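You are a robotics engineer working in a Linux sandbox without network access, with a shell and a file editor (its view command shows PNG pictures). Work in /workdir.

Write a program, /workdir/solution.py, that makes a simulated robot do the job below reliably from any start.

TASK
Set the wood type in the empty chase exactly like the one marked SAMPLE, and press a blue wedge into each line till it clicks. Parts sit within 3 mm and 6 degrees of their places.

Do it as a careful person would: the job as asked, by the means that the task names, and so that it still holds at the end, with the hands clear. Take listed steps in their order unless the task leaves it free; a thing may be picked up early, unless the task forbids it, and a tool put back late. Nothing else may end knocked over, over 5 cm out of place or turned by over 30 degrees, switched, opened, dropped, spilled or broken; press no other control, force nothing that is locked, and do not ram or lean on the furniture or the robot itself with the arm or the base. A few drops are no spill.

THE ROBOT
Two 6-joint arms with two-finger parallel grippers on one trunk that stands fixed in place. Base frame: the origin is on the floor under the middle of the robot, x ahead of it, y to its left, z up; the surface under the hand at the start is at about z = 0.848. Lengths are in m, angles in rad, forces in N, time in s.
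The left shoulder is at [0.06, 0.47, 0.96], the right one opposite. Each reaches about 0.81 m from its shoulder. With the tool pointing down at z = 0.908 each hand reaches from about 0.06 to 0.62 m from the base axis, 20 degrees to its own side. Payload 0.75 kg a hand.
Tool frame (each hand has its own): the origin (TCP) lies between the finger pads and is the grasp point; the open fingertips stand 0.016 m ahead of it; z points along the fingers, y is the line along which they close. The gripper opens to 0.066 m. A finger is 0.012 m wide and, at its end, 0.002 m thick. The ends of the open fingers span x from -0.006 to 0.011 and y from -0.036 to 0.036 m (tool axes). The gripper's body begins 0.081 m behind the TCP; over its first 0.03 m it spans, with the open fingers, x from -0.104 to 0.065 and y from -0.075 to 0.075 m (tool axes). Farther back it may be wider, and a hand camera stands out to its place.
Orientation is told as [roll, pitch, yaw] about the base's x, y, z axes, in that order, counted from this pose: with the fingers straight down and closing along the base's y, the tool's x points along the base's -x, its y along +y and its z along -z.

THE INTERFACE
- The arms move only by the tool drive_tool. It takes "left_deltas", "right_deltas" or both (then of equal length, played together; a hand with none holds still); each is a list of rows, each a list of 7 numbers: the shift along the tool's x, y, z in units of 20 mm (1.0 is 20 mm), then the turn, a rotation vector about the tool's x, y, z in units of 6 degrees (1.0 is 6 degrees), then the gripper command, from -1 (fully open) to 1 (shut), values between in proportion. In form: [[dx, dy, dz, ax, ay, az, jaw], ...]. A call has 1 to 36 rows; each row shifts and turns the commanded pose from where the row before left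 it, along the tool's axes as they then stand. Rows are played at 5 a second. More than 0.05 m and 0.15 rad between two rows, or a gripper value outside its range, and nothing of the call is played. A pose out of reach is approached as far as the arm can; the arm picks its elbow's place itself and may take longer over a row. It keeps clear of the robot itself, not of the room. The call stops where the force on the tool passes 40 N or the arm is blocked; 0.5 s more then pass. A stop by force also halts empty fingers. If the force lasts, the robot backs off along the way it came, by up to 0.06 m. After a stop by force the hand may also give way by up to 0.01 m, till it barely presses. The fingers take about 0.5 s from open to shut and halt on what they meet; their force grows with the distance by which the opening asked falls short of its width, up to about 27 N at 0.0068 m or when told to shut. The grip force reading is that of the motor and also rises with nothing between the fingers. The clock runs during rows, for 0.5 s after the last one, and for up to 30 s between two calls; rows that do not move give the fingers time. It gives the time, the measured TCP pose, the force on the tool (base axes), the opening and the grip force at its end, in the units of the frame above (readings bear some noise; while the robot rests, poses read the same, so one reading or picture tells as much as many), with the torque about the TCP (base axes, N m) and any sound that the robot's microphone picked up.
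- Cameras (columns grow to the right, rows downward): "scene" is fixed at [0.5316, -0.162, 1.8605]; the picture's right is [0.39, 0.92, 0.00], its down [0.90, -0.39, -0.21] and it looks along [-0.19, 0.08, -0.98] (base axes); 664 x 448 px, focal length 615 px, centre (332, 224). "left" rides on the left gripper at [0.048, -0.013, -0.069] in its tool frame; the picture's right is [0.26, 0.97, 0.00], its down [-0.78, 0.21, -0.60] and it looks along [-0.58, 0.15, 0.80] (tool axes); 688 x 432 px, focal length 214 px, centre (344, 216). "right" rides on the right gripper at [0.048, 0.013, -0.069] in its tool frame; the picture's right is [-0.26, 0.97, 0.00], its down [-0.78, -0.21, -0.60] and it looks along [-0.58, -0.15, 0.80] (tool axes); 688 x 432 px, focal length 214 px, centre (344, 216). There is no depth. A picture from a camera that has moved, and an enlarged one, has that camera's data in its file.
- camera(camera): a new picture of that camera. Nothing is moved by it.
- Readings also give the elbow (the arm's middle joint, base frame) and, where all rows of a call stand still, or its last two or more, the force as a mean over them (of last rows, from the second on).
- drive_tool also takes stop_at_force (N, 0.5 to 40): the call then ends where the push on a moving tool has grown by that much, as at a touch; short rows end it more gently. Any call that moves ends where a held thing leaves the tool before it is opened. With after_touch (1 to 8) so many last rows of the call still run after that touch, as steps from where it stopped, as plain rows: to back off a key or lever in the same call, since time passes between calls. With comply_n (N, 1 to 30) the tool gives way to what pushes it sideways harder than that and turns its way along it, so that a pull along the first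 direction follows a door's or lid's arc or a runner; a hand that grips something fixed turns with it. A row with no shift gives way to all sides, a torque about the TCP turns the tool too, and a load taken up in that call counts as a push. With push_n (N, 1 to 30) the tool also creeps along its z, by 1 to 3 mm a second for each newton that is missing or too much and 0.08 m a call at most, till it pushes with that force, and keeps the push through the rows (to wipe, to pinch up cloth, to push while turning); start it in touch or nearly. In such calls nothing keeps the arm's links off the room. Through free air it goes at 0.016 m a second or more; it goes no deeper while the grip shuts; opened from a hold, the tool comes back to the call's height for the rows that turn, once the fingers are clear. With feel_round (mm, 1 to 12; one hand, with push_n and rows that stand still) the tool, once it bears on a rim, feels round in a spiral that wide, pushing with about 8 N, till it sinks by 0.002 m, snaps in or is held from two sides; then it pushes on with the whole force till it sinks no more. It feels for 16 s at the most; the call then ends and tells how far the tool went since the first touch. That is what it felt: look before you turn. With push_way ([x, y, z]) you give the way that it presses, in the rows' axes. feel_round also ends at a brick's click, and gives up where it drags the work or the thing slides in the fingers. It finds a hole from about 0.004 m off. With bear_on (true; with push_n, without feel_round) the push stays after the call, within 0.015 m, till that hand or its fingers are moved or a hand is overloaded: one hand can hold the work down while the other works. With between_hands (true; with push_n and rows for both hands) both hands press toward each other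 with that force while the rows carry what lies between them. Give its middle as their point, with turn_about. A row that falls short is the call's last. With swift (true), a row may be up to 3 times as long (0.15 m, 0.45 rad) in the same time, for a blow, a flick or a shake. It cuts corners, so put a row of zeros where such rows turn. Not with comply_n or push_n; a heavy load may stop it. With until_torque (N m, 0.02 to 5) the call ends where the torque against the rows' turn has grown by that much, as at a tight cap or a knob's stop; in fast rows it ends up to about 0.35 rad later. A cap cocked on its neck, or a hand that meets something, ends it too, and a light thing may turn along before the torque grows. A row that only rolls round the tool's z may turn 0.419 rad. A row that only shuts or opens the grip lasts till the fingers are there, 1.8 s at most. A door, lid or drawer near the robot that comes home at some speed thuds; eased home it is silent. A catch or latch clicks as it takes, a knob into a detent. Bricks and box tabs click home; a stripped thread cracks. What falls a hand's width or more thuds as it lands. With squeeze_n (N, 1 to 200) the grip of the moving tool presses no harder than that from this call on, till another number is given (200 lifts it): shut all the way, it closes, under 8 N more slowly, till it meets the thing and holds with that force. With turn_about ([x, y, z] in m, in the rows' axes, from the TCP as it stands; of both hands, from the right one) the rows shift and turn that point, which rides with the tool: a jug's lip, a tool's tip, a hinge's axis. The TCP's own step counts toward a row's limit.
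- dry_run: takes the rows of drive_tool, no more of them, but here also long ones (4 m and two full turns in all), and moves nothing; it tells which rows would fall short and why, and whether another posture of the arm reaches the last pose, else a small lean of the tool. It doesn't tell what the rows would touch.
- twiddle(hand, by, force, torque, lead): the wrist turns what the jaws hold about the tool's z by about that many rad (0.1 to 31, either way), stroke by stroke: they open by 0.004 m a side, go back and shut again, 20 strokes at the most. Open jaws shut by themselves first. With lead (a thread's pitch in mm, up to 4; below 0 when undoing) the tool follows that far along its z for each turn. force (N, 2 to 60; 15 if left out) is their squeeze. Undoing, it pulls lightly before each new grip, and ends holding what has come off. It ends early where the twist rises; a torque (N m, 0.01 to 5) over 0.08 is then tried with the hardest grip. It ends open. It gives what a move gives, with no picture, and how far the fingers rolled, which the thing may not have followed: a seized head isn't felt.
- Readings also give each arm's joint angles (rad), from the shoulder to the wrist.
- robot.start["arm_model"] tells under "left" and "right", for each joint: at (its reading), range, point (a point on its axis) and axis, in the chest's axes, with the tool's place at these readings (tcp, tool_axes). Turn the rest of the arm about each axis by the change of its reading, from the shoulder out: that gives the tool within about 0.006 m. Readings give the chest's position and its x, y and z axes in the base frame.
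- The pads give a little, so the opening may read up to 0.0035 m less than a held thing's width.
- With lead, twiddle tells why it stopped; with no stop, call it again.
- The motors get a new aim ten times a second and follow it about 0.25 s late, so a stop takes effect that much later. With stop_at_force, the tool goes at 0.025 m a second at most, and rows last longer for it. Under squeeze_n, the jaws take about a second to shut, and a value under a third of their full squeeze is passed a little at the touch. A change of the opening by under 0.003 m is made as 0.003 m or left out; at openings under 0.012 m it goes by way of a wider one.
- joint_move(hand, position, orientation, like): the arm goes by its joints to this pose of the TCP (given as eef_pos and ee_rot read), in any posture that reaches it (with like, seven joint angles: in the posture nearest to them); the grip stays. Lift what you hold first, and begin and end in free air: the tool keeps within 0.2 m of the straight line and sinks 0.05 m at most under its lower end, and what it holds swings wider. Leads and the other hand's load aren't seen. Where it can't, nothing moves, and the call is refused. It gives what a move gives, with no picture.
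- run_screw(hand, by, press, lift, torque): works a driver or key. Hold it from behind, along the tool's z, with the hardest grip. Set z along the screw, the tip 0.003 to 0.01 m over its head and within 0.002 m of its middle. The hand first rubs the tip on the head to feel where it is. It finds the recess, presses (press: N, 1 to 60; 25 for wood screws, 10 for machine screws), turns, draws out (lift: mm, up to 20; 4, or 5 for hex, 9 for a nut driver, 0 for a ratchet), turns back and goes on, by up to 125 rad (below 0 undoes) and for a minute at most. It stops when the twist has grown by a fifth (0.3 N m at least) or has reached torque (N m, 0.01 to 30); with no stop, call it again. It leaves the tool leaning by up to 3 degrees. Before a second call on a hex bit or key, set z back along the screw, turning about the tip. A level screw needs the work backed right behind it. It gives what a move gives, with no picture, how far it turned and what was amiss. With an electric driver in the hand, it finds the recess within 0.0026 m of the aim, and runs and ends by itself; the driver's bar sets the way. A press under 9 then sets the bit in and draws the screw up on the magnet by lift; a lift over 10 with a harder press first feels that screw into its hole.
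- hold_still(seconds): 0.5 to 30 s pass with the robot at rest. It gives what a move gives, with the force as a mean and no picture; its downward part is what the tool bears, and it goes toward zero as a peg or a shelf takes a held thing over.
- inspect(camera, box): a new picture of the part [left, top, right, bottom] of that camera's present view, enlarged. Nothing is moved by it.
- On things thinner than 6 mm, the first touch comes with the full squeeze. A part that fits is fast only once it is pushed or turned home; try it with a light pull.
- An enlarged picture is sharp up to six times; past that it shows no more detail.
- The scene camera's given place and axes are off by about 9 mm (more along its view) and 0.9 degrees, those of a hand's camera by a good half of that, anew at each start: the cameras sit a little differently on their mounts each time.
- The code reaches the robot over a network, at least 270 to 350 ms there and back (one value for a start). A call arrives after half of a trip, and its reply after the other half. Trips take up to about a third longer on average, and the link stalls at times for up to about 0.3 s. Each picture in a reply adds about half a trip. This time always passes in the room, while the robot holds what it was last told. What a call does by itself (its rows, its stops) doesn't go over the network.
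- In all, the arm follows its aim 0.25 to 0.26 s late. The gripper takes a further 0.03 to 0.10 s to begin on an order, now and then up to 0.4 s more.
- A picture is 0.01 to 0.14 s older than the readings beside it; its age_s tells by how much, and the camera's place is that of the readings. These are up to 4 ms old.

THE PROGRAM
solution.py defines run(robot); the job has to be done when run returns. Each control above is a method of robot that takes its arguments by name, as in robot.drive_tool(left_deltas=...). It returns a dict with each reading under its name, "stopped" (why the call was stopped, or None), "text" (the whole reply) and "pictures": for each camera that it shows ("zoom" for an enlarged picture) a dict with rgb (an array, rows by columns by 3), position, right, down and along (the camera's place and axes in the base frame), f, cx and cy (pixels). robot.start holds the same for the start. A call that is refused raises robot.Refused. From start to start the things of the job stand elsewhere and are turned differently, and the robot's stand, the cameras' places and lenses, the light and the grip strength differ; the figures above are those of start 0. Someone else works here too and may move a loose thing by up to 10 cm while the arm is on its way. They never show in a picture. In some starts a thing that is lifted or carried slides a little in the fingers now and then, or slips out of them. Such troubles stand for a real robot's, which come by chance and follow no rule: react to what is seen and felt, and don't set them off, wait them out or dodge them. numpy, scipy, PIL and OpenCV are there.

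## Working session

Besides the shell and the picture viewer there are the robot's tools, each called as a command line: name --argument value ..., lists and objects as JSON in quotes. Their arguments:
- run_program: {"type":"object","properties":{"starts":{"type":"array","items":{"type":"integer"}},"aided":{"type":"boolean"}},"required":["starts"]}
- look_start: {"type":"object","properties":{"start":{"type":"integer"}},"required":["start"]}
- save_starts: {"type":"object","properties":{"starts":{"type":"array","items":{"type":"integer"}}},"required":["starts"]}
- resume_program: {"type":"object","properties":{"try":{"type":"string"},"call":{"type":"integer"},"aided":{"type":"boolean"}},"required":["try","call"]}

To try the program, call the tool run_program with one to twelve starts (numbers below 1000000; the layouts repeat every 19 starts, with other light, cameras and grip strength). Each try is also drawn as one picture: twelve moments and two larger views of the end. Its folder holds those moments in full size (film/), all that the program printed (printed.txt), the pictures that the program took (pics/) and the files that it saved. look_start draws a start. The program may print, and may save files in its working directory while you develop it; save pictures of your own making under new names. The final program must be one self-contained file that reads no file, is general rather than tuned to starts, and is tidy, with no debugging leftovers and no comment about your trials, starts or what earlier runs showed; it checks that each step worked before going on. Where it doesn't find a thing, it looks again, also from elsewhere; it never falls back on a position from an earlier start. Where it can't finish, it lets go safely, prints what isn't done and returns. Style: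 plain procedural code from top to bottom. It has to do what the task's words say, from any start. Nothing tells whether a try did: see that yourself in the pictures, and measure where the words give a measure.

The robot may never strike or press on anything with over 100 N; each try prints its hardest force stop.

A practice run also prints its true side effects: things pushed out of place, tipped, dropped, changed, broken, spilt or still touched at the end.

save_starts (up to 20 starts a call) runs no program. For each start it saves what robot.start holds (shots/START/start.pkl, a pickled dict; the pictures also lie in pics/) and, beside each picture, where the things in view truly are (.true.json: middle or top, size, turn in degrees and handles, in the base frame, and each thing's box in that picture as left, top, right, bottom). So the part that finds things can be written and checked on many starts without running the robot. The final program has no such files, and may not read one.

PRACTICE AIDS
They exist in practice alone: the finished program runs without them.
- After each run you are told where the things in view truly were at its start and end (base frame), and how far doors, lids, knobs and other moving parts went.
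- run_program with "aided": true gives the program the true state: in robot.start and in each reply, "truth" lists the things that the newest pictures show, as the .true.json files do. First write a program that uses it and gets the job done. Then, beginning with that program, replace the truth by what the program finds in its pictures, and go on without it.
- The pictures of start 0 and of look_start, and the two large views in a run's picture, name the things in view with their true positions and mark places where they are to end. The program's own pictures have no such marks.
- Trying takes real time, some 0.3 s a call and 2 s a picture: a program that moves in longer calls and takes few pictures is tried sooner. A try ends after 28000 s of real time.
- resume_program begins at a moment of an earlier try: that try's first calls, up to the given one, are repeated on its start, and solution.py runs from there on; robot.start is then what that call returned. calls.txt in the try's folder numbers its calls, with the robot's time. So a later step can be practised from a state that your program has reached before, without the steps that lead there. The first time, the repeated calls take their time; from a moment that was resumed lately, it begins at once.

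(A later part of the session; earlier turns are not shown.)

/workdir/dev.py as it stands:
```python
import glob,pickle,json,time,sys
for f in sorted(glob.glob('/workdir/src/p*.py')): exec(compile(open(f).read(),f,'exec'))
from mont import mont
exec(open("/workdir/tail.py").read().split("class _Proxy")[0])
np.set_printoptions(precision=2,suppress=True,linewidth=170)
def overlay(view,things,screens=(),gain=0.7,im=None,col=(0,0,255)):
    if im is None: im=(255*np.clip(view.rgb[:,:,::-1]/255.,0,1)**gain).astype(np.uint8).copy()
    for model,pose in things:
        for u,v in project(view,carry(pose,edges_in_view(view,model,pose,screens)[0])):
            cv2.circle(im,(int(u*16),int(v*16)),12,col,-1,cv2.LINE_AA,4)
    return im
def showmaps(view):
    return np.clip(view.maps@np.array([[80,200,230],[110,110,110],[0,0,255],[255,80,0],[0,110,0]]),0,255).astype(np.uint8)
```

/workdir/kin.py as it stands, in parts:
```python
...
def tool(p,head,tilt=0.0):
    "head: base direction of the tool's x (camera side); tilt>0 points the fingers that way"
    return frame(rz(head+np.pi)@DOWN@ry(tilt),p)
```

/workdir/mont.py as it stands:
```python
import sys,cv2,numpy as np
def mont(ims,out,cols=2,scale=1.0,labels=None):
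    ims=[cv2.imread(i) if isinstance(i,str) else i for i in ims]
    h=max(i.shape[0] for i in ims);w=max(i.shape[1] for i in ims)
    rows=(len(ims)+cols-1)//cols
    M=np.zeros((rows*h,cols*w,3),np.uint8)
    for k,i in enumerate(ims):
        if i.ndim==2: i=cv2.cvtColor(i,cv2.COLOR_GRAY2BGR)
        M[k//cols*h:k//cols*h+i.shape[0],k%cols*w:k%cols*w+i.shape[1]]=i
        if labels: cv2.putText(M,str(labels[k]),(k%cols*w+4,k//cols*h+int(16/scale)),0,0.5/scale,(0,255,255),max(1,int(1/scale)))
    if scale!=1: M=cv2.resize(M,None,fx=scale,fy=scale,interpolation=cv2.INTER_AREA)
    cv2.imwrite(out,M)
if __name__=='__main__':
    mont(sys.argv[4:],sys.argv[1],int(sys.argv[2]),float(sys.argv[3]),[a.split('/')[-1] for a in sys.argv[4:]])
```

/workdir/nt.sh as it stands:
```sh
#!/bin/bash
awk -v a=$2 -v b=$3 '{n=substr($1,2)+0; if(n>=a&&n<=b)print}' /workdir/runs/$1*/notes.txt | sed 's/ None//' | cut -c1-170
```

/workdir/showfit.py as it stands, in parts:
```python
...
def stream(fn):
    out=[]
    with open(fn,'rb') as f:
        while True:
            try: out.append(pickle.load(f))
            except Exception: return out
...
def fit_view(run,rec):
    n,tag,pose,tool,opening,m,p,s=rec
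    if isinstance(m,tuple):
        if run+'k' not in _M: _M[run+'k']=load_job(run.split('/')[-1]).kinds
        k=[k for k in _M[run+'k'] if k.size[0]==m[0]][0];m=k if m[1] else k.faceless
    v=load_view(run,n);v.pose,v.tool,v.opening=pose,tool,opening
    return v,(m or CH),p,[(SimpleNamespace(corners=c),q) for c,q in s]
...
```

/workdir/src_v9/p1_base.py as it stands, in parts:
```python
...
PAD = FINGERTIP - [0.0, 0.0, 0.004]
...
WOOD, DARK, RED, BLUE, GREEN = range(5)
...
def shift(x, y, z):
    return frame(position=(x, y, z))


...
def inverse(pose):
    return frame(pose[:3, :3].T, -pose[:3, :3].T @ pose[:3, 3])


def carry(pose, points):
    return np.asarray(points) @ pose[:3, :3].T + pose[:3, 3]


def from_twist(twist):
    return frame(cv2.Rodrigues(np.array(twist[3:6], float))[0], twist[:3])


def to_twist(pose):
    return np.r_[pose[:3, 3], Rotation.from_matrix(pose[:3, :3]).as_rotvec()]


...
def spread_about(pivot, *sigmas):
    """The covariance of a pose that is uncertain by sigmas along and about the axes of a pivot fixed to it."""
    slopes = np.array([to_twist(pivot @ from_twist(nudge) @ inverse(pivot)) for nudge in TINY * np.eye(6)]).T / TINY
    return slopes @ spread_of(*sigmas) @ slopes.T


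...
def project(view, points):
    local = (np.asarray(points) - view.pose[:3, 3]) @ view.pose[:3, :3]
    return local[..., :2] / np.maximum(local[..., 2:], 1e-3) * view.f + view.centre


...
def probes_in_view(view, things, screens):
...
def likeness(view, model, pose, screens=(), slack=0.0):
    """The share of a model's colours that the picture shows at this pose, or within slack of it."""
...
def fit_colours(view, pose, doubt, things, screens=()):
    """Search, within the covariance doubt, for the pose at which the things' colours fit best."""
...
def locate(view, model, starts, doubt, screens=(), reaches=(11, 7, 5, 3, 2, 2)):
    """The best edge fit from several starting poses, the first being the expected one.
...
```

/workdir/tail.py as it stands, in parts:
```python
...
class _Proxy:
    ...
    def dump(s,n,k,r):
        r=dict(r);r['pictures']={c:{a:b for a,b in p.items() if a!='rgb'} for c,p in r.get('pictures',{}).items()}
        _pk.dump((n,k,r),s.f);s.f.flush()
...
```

```bash
cd /workdir && ./nt.sh 038_start1051 628 770 | grep -v "check\|doubt\|survey\|chase" | cut -c1-130
```

```text
#629 STEP right 16.00 [379.7 141.8] [433.9 -28.2] cost 0.77 tilt [30.0 30.0] True [0.0 -0.0 1.0] [-0.0 -0.0 1.0]
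#631 sight right 16.00 blur 2.30 [0.7 0.0 -1.3 -2.7 -2.0 5.3] 0.99
#633 at grasp [1.1 0.1 -0.1 -0.5 1.7 3.3]
#634 shut 28.80 30.00 33.40
#636 held right 16.00 [-2.3 -0.2 1.6 0.4 9.7 -2.8] 1.00
#638 sight right 179.10 blur 2.19 [1.2 -0.8 -1.0 -4.9 8.0 7.6] 1.00
#639 held right 16.00 [0.0 -0.3 0.0 0.5 6.9 -3.0] 1.00
#644 seat [-0.3 1.1 2.7 5.7 2.4 1.4] (-10.00 -10.00 0.50)
#645 seat [-0.4 0.4 0.2 1.4 -0.8 -5.3] (1.20 0.70 4.00)
#654 sight right 179.10 blur 4.17 [-1.0 5.4 -2.8 32.1 8.9 2.9] 0.98
#659 press 0 [-1.0 1.8 3.4] (2.40 3.00 8.70)
#660 press 2 [-0.7 2.1 3.0] (3.50 6.60 12.60)
#661 press 4 [-0.6 1.1 3.0] (-4.40 -3.90 13.20)
#662 press 6 [-0.6 1.2 3.0] (-7.90 -11.20 13.10)
#663 press 8 [-0.5 1.2 3.0] (-0.60 2.00 19.60)
#664 press 10 [-0.6 0.7 2.9] (-2.40 -1.70 19.80)
#665 press 12 [-0.4 1.0 2.8] (8.60 15.20 33.80)
#666 SETBACK a wedge did not click
#674 sight right 179.10 blur 2.22 [0.1 -0.1 -1.2 12.6 -0.4 3.7] 0.98
#677 !! (heard: snap)
#677 press 0 [0.2 1.8 2.3] (6.30 10.70 13.20)
#683 STEP left 16.00 [325.5 306.5] [382.1 -23.7] cost 1.04 tilt [15.0 15.0] True [0.0 0.0 1.0] [-0.0 -0.0 1.0]
#685 sight left 16.00 blur 2.19 [0.4 0.2 -2.7 -0.2 7.6 -5.6] 0.84
#687 at grasp [0.3 0.8 1.2 2.1 0.5 -2.2]
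#688 shut 28.80 30.00 33.10
#690 held left 16.00 [0.1 0.5 -0.5 2.1 6.4 -5.9] 1.00
#692 sight left 179.10 blur 2.19 [-0.7 0.4 0.7 5.3 -13.7 1.1] 0.98
#693 held left 16.00 [-3.9 0.3 4.1 1.6 -132.9 -6.8] 0.94
#700 seat [-0.9 -2.7 10.9 13.7 -12.8 1.1] (-10.40 17.20 5.60)
#700 AGAIN
#702 seat [-0.7 -1.6 10.8 19.7 -22.9 4.9] (-9.50 15.80 7.20)
#702 AGAIN
#704 seat [-0.7 -0.4 10.5 17.7 -27.4 9.7] (-8.40 14.90 8.10)
#704 AGAIN
#704 RETRY
#707 sight left 179.10 blur 2.12 [-0.7 0.0 0.4 3.2 -9.5 1.5] 0.98
#708 held left 16.00 [2.4 0.4 -3.7 -0.9 19.2 1.3] 0.85
#713 seat [0.9 0.9 0.3 1.0 9.4 -1.8] (-12.70 17.80 -1.80)
#714 seat [0.8 1.0 -0.9 -2.7 9.5 -1.2] (-4.00 6.80 5.80)
#723 sight right 179.10 blur 2.12 [-0.4 0.8 0.5 9.4 14.5 5.3] 1.00
#726 press 0 [0.2 0.9 1.9] (1.80 5.60 8.80)
#727 press 2 [0.3 1.1 1.5] (0.20 4.30 13.00)
#728 press 4 [0.5 1.2 1.2] (1.40 5.70 17.10)
#729 press 6 [0.5 1.2 1.1] (1.30 4.70 18.00)
#730 !! (heard: snap)
#730 press 8 [0.0 0.3 0.4] (4.00 11.60 24.40)
#736 STEP left 16.00 [492.0 140.5] [330.4 -19.3] cost 1.00 tilt [15.0 15.0] True [0.0 -0.0 1.0] [-0.0 -0.0 1.0]
#738 sight left 16.00 blur 2.11 [-0.1 0.2 -0.6 0.5 2.2 6.9] 1.00
#741 at grasp [0.7 -0.2 -0.4 -1.9 2.7 3.1]
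#742 shut 28.80 30.00 33.50
#744 held left 16.00 [-0.7 0.5 1.3 1.0 0.4 -2.2] 0.98
#746 sight left 179.10 blur 2.15 [0.4 -0.6 1.4 5.5 -2.5 -1.0] 1.00
#747 held left 16.00 [-3.2 0.3 4.2 0.9 -122.8 -3.4] 0.94
#753 seat [-0.8 -1.1 10.5 7.7 -9.9 9.4] (-8.20 14.80 5.20)
#753 AGAIN
#755 seat [-0.6 0.5 10.6 11.9 -19.3 6.2] (-9.10 15.90 6.80)
#755 AGAIN
#757 seat [-1.2 2.4 10.3 16.5 -19.1 7.4] (-7.20 16.50 9.30)
#757 AGAIN
#757 RETRY
#760 sight left 179.10 blur 2.11 [-0.4 0.0 0.7 0.0 -3.0 1.3] 0.99
#761 held left 16.00 [2.0 0.3 -2.7 -1.4 -41.4 2.4] 0.97
#767 seat [1.5 0.5 1.4 0.3 -0.4 -5.2] (-9.40 16.10 0.90)
#768 seat [0.8 0.5 0.6 -0.6 -0.3 -3.6] (-0.40 2.30 8.20)
```

```bash
cd /workdir && python3 showfit.py 038_start1051 685 690 693 708 744 747 761 639 654
```

```text
(no output)
```

View /workdir/v/f.png

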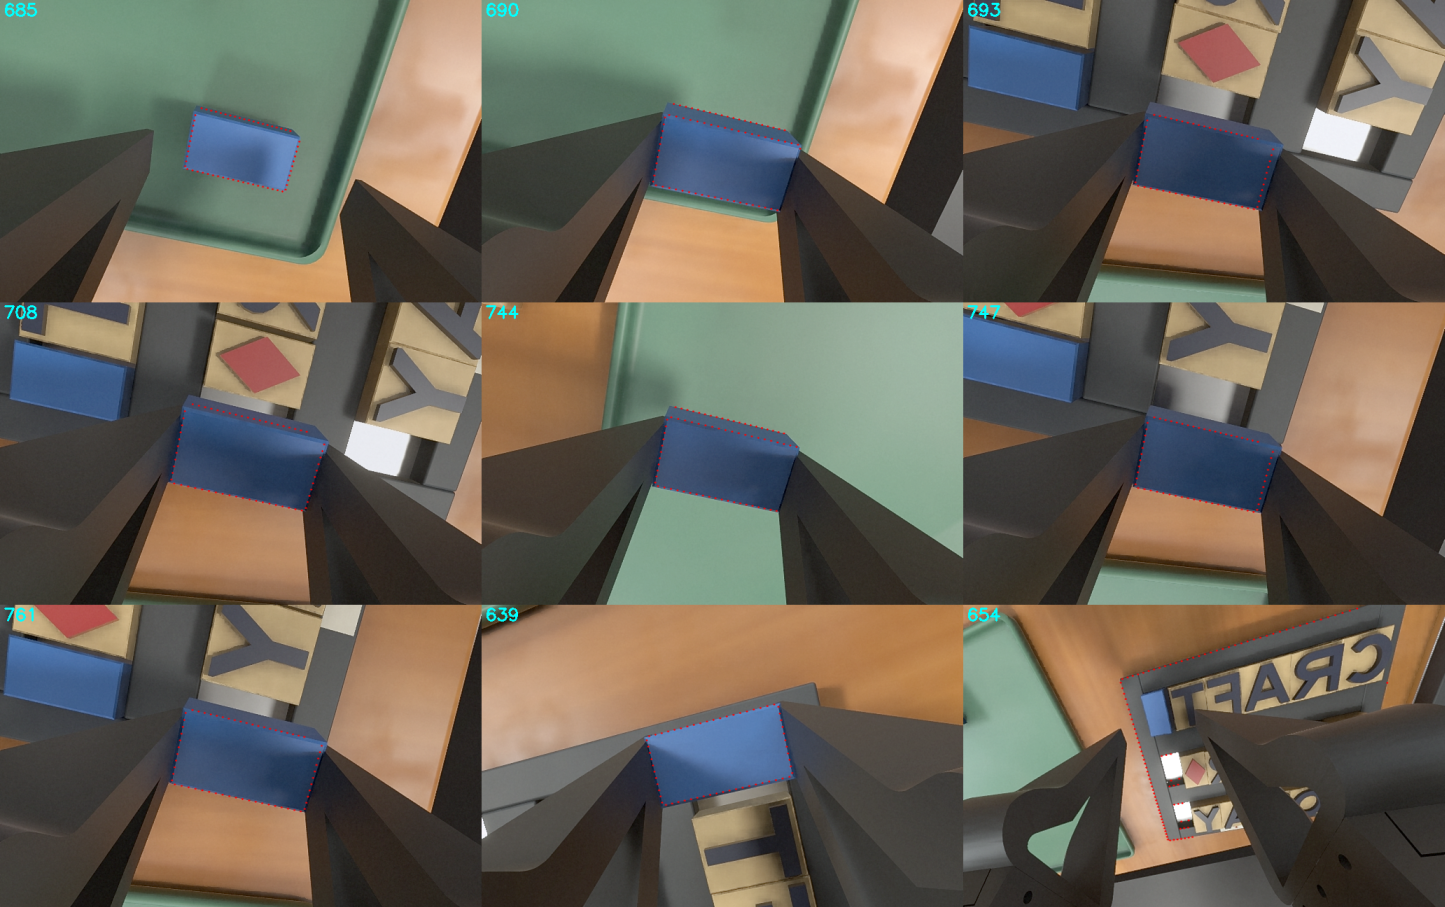

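```bash
cd /workdir && cat > t49.py <<'EOF'
import sys,re,collections
argv=sys.argv;sys.argv=['x']
__name__='x'
exec(open('/workdir/showfit.py').read())
def cases(pats,part):
  for run in sorted(sum((glob.glob('/workdir/runs/%s_start*'%p) for p in pats),[]))[part::2]:
    N={int(l.split()[0][1:]):np.array(re.findall(r'\[([^\]]*)\]',l)[0].split(),float)/1e3 for l in open(run+'/notes.txt') if ' held ' in l}
    for rec in stream(run+'/fits.pkl'):
        if rec[1]!='held': continue
        T=N[rec[0]]
        if abs(rec[5][0]-0.016)>1e-6 and np.linalg.norm(T[:3])<0.003 and abs(T[4])<0.06: continue
        v,m,seen,sc=fit_view(run,rec)
        pad=inverse(seen)@v.tool@shift(*PAD)@from_twist(T)
        yield run,rec[0],v,m,pad,v.tool@shift(*PAD)@inverse(pad)
if argv[0]=='t49.py':
  n_all=0
  for run,n,view,model,pad,pose in cases(['025','029','038'],int(argv[1])):
    r=[];n_all+=1
    for slack in(1,3):
        doubt = spread_about(pad, 0.002 * slack, 0.0004, 0.002 * slack, 0.005, 0.04 * slack ** 2, 0.008)
        o,f=locate(view, model, [pose, fit_colours(view, pose, doubt, [(model, pose)])], doubt)
        r.append((to_twist(inverse(pad)@inverse(pose)@o@pad)[[0,2,4]]*1e3,f,likeness(view,model,o)))
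    if r[1][1]>r[0][1]+0.03 or r[0][1]<0.88 or np.linalg.norm(r[0][0][:2])>3.5: print(run[14:],n,'%.0f'%(model.size[0]*1e3),*['%s %.2f (lk %.2f sh %.2f)'%(a.round(1),f,l,3*f-2*l) for a,f,l in r])
  print(n_all)
EOF
export OMP_NUM_THREADS=1; python3 t49.py 0 > /tmp/a & python3 t49.py 1 > /tmp/b; wait; cat /tmp/a /tmp/b | sort
```

```text
025_start101 182 31 [-3.   4.6 11.5] 0.92 (lk 0.94 sh 0.87) [-3.1  4.7 14.1] 0.92 (lk 0.94 sh 0.88)
025_start101 373 31 [-1.7  3.3  7.9] 0.88 (lk 0.92 sh 0.79) [-1.7  3.4  9. ] 0.88 (lk 0.92 sh 0.79)
025_start101 564 31 [-0.7  0.1 32.5] 0.95 (lk 0.99 sh 0.88) [-0.3 -0.5 34. ] 0.98 (lk 0.98 sh 0.99)
025_start101 646 16 [ 0.  -0.2 15.7] 0.85 (lk 0.91 sh 0.73) [-0.1 -0.   2.4] 0.89 (lk 0.92 sh 0.83)
025_start102 672 16 [-3.   2.  49.3] 1.00 (lk 1.00 sh 1.00) [-3.   2.1 50. ] 1.00 (lk 1.00 sh 1.00)
025_start103 673 16 [-1.9  0.   3.9] 0.96 (lk 1.00 sh 0.88) [-2.2  0.6  5.7] 1.00 (lk 1.00 sh 1.00)
025_start104 436 29 [-2.   3.3 37.6] 0.96 (lk 0.96 sh 0.95) [-2.1  3.3 48.2] 0.96 (lk 0.96 sh 0.96)
025_start106 150 31 [-2.1  3.3  1.3] 0.94 (lk 0.96 sh 0.89) [-2.2  3.4  5.1] 0.95 (lk 0.96 sh 0.91)
025_start106 168 23 [-1.2  4.3  4.1] 0.94 (lk 0.98 sh 0.86) [-1.2  4.4  4.4] 0.94 (lk 0.98 sh 0.86)
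025_start107 761 16 [-2.6  2.4 48. ] 1.00 (lk 1.00 sh 0.99) [-2.6  2.4 48.5] 1.00 (lk 1.00 sh 1.00)
025_start109 208 20 [ 1.  -4.   0.8] 0.97 (lk 0.96 sh 0.98) [ 1.1 -4.1  8.8] 0.96 (lk 0.96 sh 0.97)
025_start109 652 16 [  1.5  -4.4 -37.3] 0.88 (lk 0.99 sh 0.66) [  1.4  -4.7 -70. ] 0.89 (lk 0.99 sh 0.68)
025_start109 678 16 [-0.6  2.2 24.4] 0.91 (lk 0.95 sh 0.84) [ -0.3  -0.3 -31.5] 0.95 (lk 0.95 sh 0.93)
025_start110 702 16 [-0.3 -0.1 -4.9] 0.94 (lk 1.00 sh 0.82) [  -0.4   -1.5 -117.5] 0.99 (lk 1.00 sh 0.98)
025_start110 72 27 [ 0.5 -3.5 40.1] 0.93 (lk 0.93 sh 0.92) [ 0.5 -3.5 40.2] 0.93 (lk 0.93 sh 0.92)
025_start111 497 19 [-2.9  3.4 26.3] 0.96 (lk 0.94 sh 1.00) [-2.5  2.6 20.9] 0.96 (lk 0.95 sh 0.97)
029_start203 637 16 [-0.   0.1  0.4] 0.95 (lk 0.99 sh 0.87) [  0.9  -1.1 -27.3] 0.99 (lk 0.99 sh 1.00)
029_start204 404 19 [-3.4  1.3 39.3] 0.95 (lk 0.93 sh 0.99) [-3.4  1.4 39.7] 0.95 (lk 0.94 sh 0.99)
029_start204 620 16 [-0.9  0.1  0. ] 0.96 (lk 1.00 sh 0.89) [-2.3  2.2 54.2] 1.00 (lk 1.00 sh 1.00)
029_start204 681 16 [ -2.9   3.  -11.4] 0.99 (lk 1.00 sh 0.98) [ -3.    3.3 -10.5] 0.99 (lk 1.00 sh 0.96)
029_start204 770 16 [-0.2 -0.1 -2.3] 0.96 (lk 1.00 sh 0.88) [-1.7  2.3 52.4] 1.00 (lk 1.00 sh 1.00)
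029_start205 691 16 [-0.3  0.3  3.2] 0.96 (lk 1.00 sh 0.87) [-0.4  0.6  4.1] 1.00 (lk 1.00 sh 0.99)
029_start205 816 16 [-0.7  0.4  8.9] 0.95 (lk 1.00 sh 0.84) [ -1.3   1.4 -58.1] 1.00 (lk 1.00 sh 1.00)
038_start1011 634 16 [-2.   3.1 -4.9] 1.00 (lk 1.00 sh 0.99) [-2.   3.2 -4.6] 1.00 (lk 1.00 sh 0.99)
038_start1011 699 16 [-0.  -0.1  2.5] 0.88 (lk 0.96 sh 0.71) [-0.2  0.1 45.7] 0.86 (lk 0.94 sh 0.69)
038_start1011 735 16 [-2.   3.8 55.2] 0.93 (lk 1.00 sh 0.80) [-2.3  4.3 57.8] 0.93 (lk 1.00 sh 0.79)
038_start1011 738 16 [-0.  0.  8.] 0.83 (lk 0.92 sh 0.67) [-0.1  0.1  5.9] 0.82 (lk 0.92 sh 0.62)
038_start1035 608 26 [-3.1  1.9 41. ] 0.93 (lk 0.92 sh 0.94) [-3.2  2.  41.3] 0.93 (lk 0.92 sh 0.94)
038_start1046 505 16 [-0.9  0.3 36.9] 0.85 (lk 0.91 sh 0.73) [-0.8  0.2 43.8] 0.85 (lk 0.91 sh 0.73)
038_start1051 338 23 [-2.3  2.2  2.2] 0.94 (lk 0.98 sh 0.87) [-1.6  1.2 51.3] 0.98 (lk 0.99 sh 0.96)
038_start1051 693 16 [  -3.9    4.1 -133. ] 0.94 (lk 0.99 sh 0.82) [ -2.5   2.6 -40.6] 0.84 (lk 0.95 sh 0.62)
038_start1051 708 16 [ 2.4 -3.7 19.2] 0.85 (lk 0.97 sh 0.61) [  2.3  -4.4 183.8] 0.82 (lk 0.91 sh 0.65)
038_start1051 747 16 [  0.2  -0.6 -40.6] 0.86 (lk 0.93 sh 0.71) [-0.9  0.7 52.6] 0.89 (lk 0.91 sh 0.85)
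038_start1058 632 16 [-2.8  3.2  1.4] 1.00 (lk 1.00 sh 1.00) [-2.8  3.3  1.6] 1.00 (lk 1.00 sh 1.00)
038_start1068 604 16 [-0.5  0.   1.6] 0.94 (lk 1.00 sh 0.81) [  -1.     0.9 -103.3] 0.99 (lk 1.00 sh 0.97)
038_start1068 650 16 [ 0.1 -0.3 -0.1] 0.86 (lk 0.92 sh 0.74) [ -0.6   0.4 -46. ] 0.84 (lk 0.94 sh 0.62)
038_start1073 257 24 [-2.8  2.2 48. ] 0.96 (lk 0.97 sh 0.93) [-2.8  2.2 48.3] 0.96 (lk 0.98 sh 0.93)
038_start1073 74 27 [-2.1  4.6 19.1] 0.96 (lk 0.96 sh 0.96) [-2.2  4.7 26.5] 0.96 (lk 0.97 sh 0.96)
038_start1073 761 16 [-3.   1.9 48.5] 1.00 (lk 1.00 sh 1.00) [-3.   2.  49.1] 1.00 (lk 1.00 sh 1.00)
038_start1089 487 28 [-3.6  3.8 28. ] 0.94 (lk 0.95 sh 0.94) [-3.6  3.7 59.8] 0.94 (lk 0.95 sh 0.91)
038_start1090 487 29 [-2.2  3.3 28.7] 0.94 (lk 0.93 sh 0.96) [-2.2  3.3 36. ] 0.94 (lk 0.92 sh 0.96)
038_start1090 613 16 [ -0.2   0.2 -21.6] 0.96 (lk 1.00 sh 0.89) [ -0.4   0.2 -80.1] 0.99 (lk 1.00 sh 0.98)
038_start1090 648 16 [-2.6  2.5 50. ] 1.00 (lk 1.00 sh 1.00) [-2.6  2.5 50.7] 1.00 (lk 1.00 sh 1.00)
038_start306 249 23 [-1.6  3.2 38.8] 0.95 (lk 0.98 sh 0.89) [-1.3  3.3 42.2] 0.92 (lk 0.95 sh 0.85)
038_start306 568 24 [-2.8  2.9 38.1] 0.98 (lk 0.98 sh 0.97) [-3.   3.  51.1] 0.97 (lk 0.97 sh 0.96)
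179
183
```

```bash
cd /workdir && cat > t50.py <<'EOF'
import sys,re,collections
argv=sys.argv;sys.argv=['x']
__name__='x'
exec(open('/workdir/showfit.py').read())
P=collections.defaultdict(list);rg=np.random.default_rng(0)
for run in sorted(glob.glob('/workdir/runs/025_*')+glob.glob('/workdir/runs/038_*'))[int(argv[1])::2]:
    k=0
    for rec in stream(run+'/fits.pkl'):
        if rec[1] not in('held','sight'): continue
        w=rec[5] is not None and abs(rec[5][0]-0.016)<1e-6
        k+=1
        if not w and k%5: continue
        v,m,p,sc=fit_view(run,rec)
        if likeness(v,m,p,sc)<0.85: continue
        pts,paint,wt=probes_in_view(v,[(m,p)],sc)
        sm=cv2.GaussianBlur(v.rgb/255,(0,0),0.7);hsv=cv2.cvtColor(sm,cv2.COLOR_RGB2HSV)
        u=np.rint(project(v,pts)).astype(int);x=np.c_[hsv[u[:,1],u[:,0]],v.maps[u[:,1],u[:,0],BLUE]]
        z=carry(inverse(p),pts)[:,2]
        if w: P['top'].append(x[(wt>0)&(z>0.0219)]);P['side'].append(x[(wt>0.1)&(z<0.021)&(z>0.002)])
        elif m.glyph: P['ink'].append(x[(wt>0)&(paint==DARK)])
        else: P['chase'].append(x[wt>0])
pickle.dump(dict(P),open('t50_%s.pkl'%argv[1],'wb'))
EOF
export OMP_NUM_THREADS=1; python3 t50.py 0 & python3 t50.py 1; wait
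cat > t51.py <<'EOF'
import pickle,numpy as np,cv2
from mont import mont
a,b=[pickle.load(open('t50_%d.pkl'%k,'rb')) for k in(0,1)];ims=[]
def ramp(v,l,h): return np.clip((v-l)/(h-l),0,1)
for k in('top','side','ink','chase'):
    x=np.vstack(a[k]+b[k]);print(k,len(x),x[:,3].mean())
    H=np.histogram2d(x[:,1],x[:,0],(80,120),((0,0.8),(160,280)))[0];im=(np.log1p(H)/np.log1p(H.max())*255).astype(np.uint8)
    im=cv2.resize(cv2.applyColorMap(im,cv2.COLORMAP_INFERNO),None,fx=4,fy=4,interpolation=0)
    for h in range(160,280,20): cv2.putText(im,str(h),((h-160)*4,312),0,0.4,(255,255,255));cv2.line(im,((h-160)*4,300),((h-160)*4,320),(255,255,255))
    for s in range(1,8): cv2.putText(im,'-%.1f'%(s/10),(0,s*40+4),0,0.4,(255,255,255))
    for h in np.arange(186,236,0.5): cv2.circle(im,(int((h-160)*4),int((0.53-0.22*ramp(h,224,204))*400)),1,(0,255,0))
    ims.append(im)
mont(ims,'v/f.png',2,1.0,['top','side','ink','chase'])
EOF
python3 t51.py
```

```text
top 71636 0.9994381
side 32766 0.94675857
ink 61590 4.8040318e-05
chase 32199 5.6382887e-05
```

View /workdir/v/f.png

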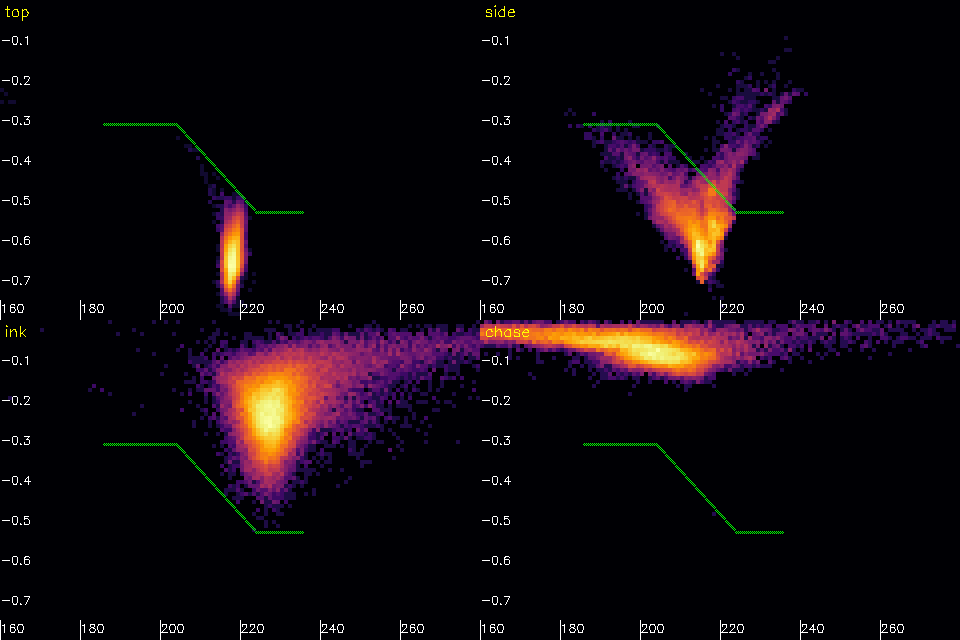

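```bash
cd /workdir && cat > t52.py <<'EOF'
exec(open('t49.py').read())
R=[]
for run,n,view,model,pad,pose in cases(['025','029','038'],int(argv[1])):
    if model.colour!=BLUE: continue
    r=[];base=view.maps[...,BLUE].copy()
    for lo,hi in((9,10),(1.05,1.10),(1.07,1.12),(1.09,1.14)):
        view.maps[...,BLUE]=np.maximum(base,ramp(view.tones[...,2]/view.tones[...,1],lo,hi))
        seen,fit=pose,0
        for slack in(1,3):
            doubt = spread_about(pad, 0.002 * slack, 0.0004, 0.002 * slack, 0.005, 0.04 * slack ** 2, 0.008)
            o,f=locate(view, model, [pose, fit_colours(view, pose, doubt, [(model, pose)])], doubt)
            if f>fit+0.04: seen,fit=o,f
        r.append((inverse(view.tool)@seen,fit))
    R.append((run[14:],n,r))
pickle.dump(R,open('t52_%s.pkl'%argv[1],'wb'))
EOF
export OMP_NUM_THREADS=1; python3 t52.py 0 & python3 t52.py 1; wait
cat > t53.py <<'EOF'
exec(open('/workdir/dev.py').read())
R=sorted(pickle.load(open('t52_0.pkl','rb'))+pickle.load(open('t52_1.pkl','rb')),key=lambda r:r[:2])
F=np.array([[x[1] for x in r[2]] for r in R]);print(len(R),F.mean(0)*100,np.percentile(F,[0,2,5,10],axis=0)*100)
D=[]
for a,b in zip(R,R[1:]):
    if a[0]==b[0] and b[1]-a[1]<6:
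        d=np.array([(y[0][:3,3]-x[0][:3,3])[[0,2]] for x,y in zip(a[2],b[2])])*1e3;D.append(np.linalg.norm(d,axis=1))
        if np.ptp(D[-1])>1: print(a[:2],d.round(1).tolist(),np.array([x[1] for x in a[2]]),np.array([x[1] for x in b[2]]))
print(np.mean(D,0),np.median(D,0))
EOF
python3 t53.py
```

```text
276 [98.21 98.78 98.78 98.75] [[83.42 88.58 88.54 88.51]
 [86.72 94.23 94.32 94.3 ]
 [93.07 95.53 95.47 95.3 ]
 [95.53 95.96 96.13 96.13]]
('025_start106', 748) [[-0.1, 0.5], [-0.4, 2.2], [-0.4, 2.2], [-0.1, 0.5]] [1. 1. 1. 1.] [0.98 0.98 0.99 0.98]
('025_start107', 703) [[0.5, -1.2], [0.0, -0.2], [0.5, -1.2], [0.5, -1.2]] [1. 1. 1. 1.] [0.99 0.98 0.99 0.99]
('025_start109', 652) [[-0.4, 1.3], [0.2, -0.3], [0.2, -0.3], [0.2, -0.3]] [0.88 0.89 0.89 0.89] [0.89 0.89 0.9  0.9 ]
('025_start110', 702) [[-0.1, 0.0], [-1.6, -2.3], [-1.6, -2.3], [-0.1, 0.0]] [0.99 0.94 0.94 0.99] [0.99 0.99 0.99 0.99]
('025_start111', 819) [[-0.0, 0.0], [-0.7, 1.0], [-0.7, 1.0], [-0.7, 1.0]] [1. 1. 1. 1.] [1. 1. 1. 1.]
('025_start112', 574) [[0.2, 0.4], [-0.8, 3.1], [0.2, 0.3], [0.2, 0.3]] [0.98 0.98 0.98 0.98] [0.99 0.98 0.99 0.99]
('025_start112', 633) [[0.1, 0.0], [-1.8, -2.0], [2.3, -0.3], [2.3, -0.3]] [1.   0.99 0.99 0.99] [0.99 0.99 0.99 0.99]
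('029_start202', 815) [[0.4, -2.0], [0.2, -1.4], [0.2, -1.4], [-0.1, 0.3]] [0.98 0.98 0.98 0.99] [0.97 1.   1.   1.  ]
('029_start202', 875) [[-1.9, -0.7], [0.0, 0.1], [-1.9, -0.7], [-1.9, -0.7]] [0.97 0.97 0.97 0.97] [0.99 0.99 0.99 0.99]
('029_start203', 634) [[0.2, 0.1], [-0.6, 2.6], [-0.6, 2.7], [-0.6, 2.7]] [0.99 0.99 0.99 0.99] [0.99 0.95 0.95 0.95]
('029_start204', 681) [[-0.0, 3.4], [-0.9, 5.5], [-0.0, 3.4], [-0.0, 3.5]] [0.99 0.95 0.99 0.99] [1.   0.98 0.97 0.99]
('029_start208', 774) [[-1.4, 1.6], [0.3, -1.0], [0.3, -1.0], [0.3, -1.0]] [0.99 0.99 0.99 0.99] [0.99 0.98 0.98 0.98]
('038_start1029', 782) [[-0.1, -0.8], [0.4, -1.9], [0.4, -1.9], [0.4, -1.9]] [0.97 0.97 0.97 0.97] [0.97 0.99 0.99 0.98]
('038_start1046', 501) [[-0.1, 0.5], [0.6, -1.3], [0.6, -1.3], [-4.3, -0.4]] [1. 1. 1. 1.] [0.85 0.96 0.94 0.95]
('038_start1046', 542) [[-0.1, 0.0], [0.4, -1.5], [0.4, -1.5], [0.4, -1.5]] [1. 1. 1. 1.] [0.98 0.97 0.97 0.98]
('038_start1046', 577) [[0.0, 0.0], [0.5, -1.6], [0.5, -1.6], [0.0, 0.0]] [1. 1. 1. 1.] [0.98 0.97 0.97 0.98]
('038_start1051', 690) [[-5.9, 3.3], [0.5, -1.1], [0.5, -1.1], [0.4, -1.1]] [1. 1. 1. 1.] [0.94 0.99 0.99 0.98]
('038_start1051', 744) [[-1.3, 0.7], [-0.1, 0.3], [-0.1, 0.3], [-0.1, 0.3]] [0.99 0.99 0.99 0.99] [0.86 0.96 0.96 0.95]
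('038_start1068', 647) [[0.1, -0.3], [0.3, -0.6], [0.6, -1.3], [0.6, -1.3]] [1. 1. 1. 1.] [0.86 0.98 0.97 0.96]
('038_start1073', 845) [[-0.1, 0.1], [-1.0, 3.0], [-1.0, 3.0], [-1.0, 3.0]] [0.97 1.   1.   1.  ] [0.97 0.97 0.97 0.97]
[0.66 0.74 0.73 0.72] [0.33 0.34 0.37 0.38]
```

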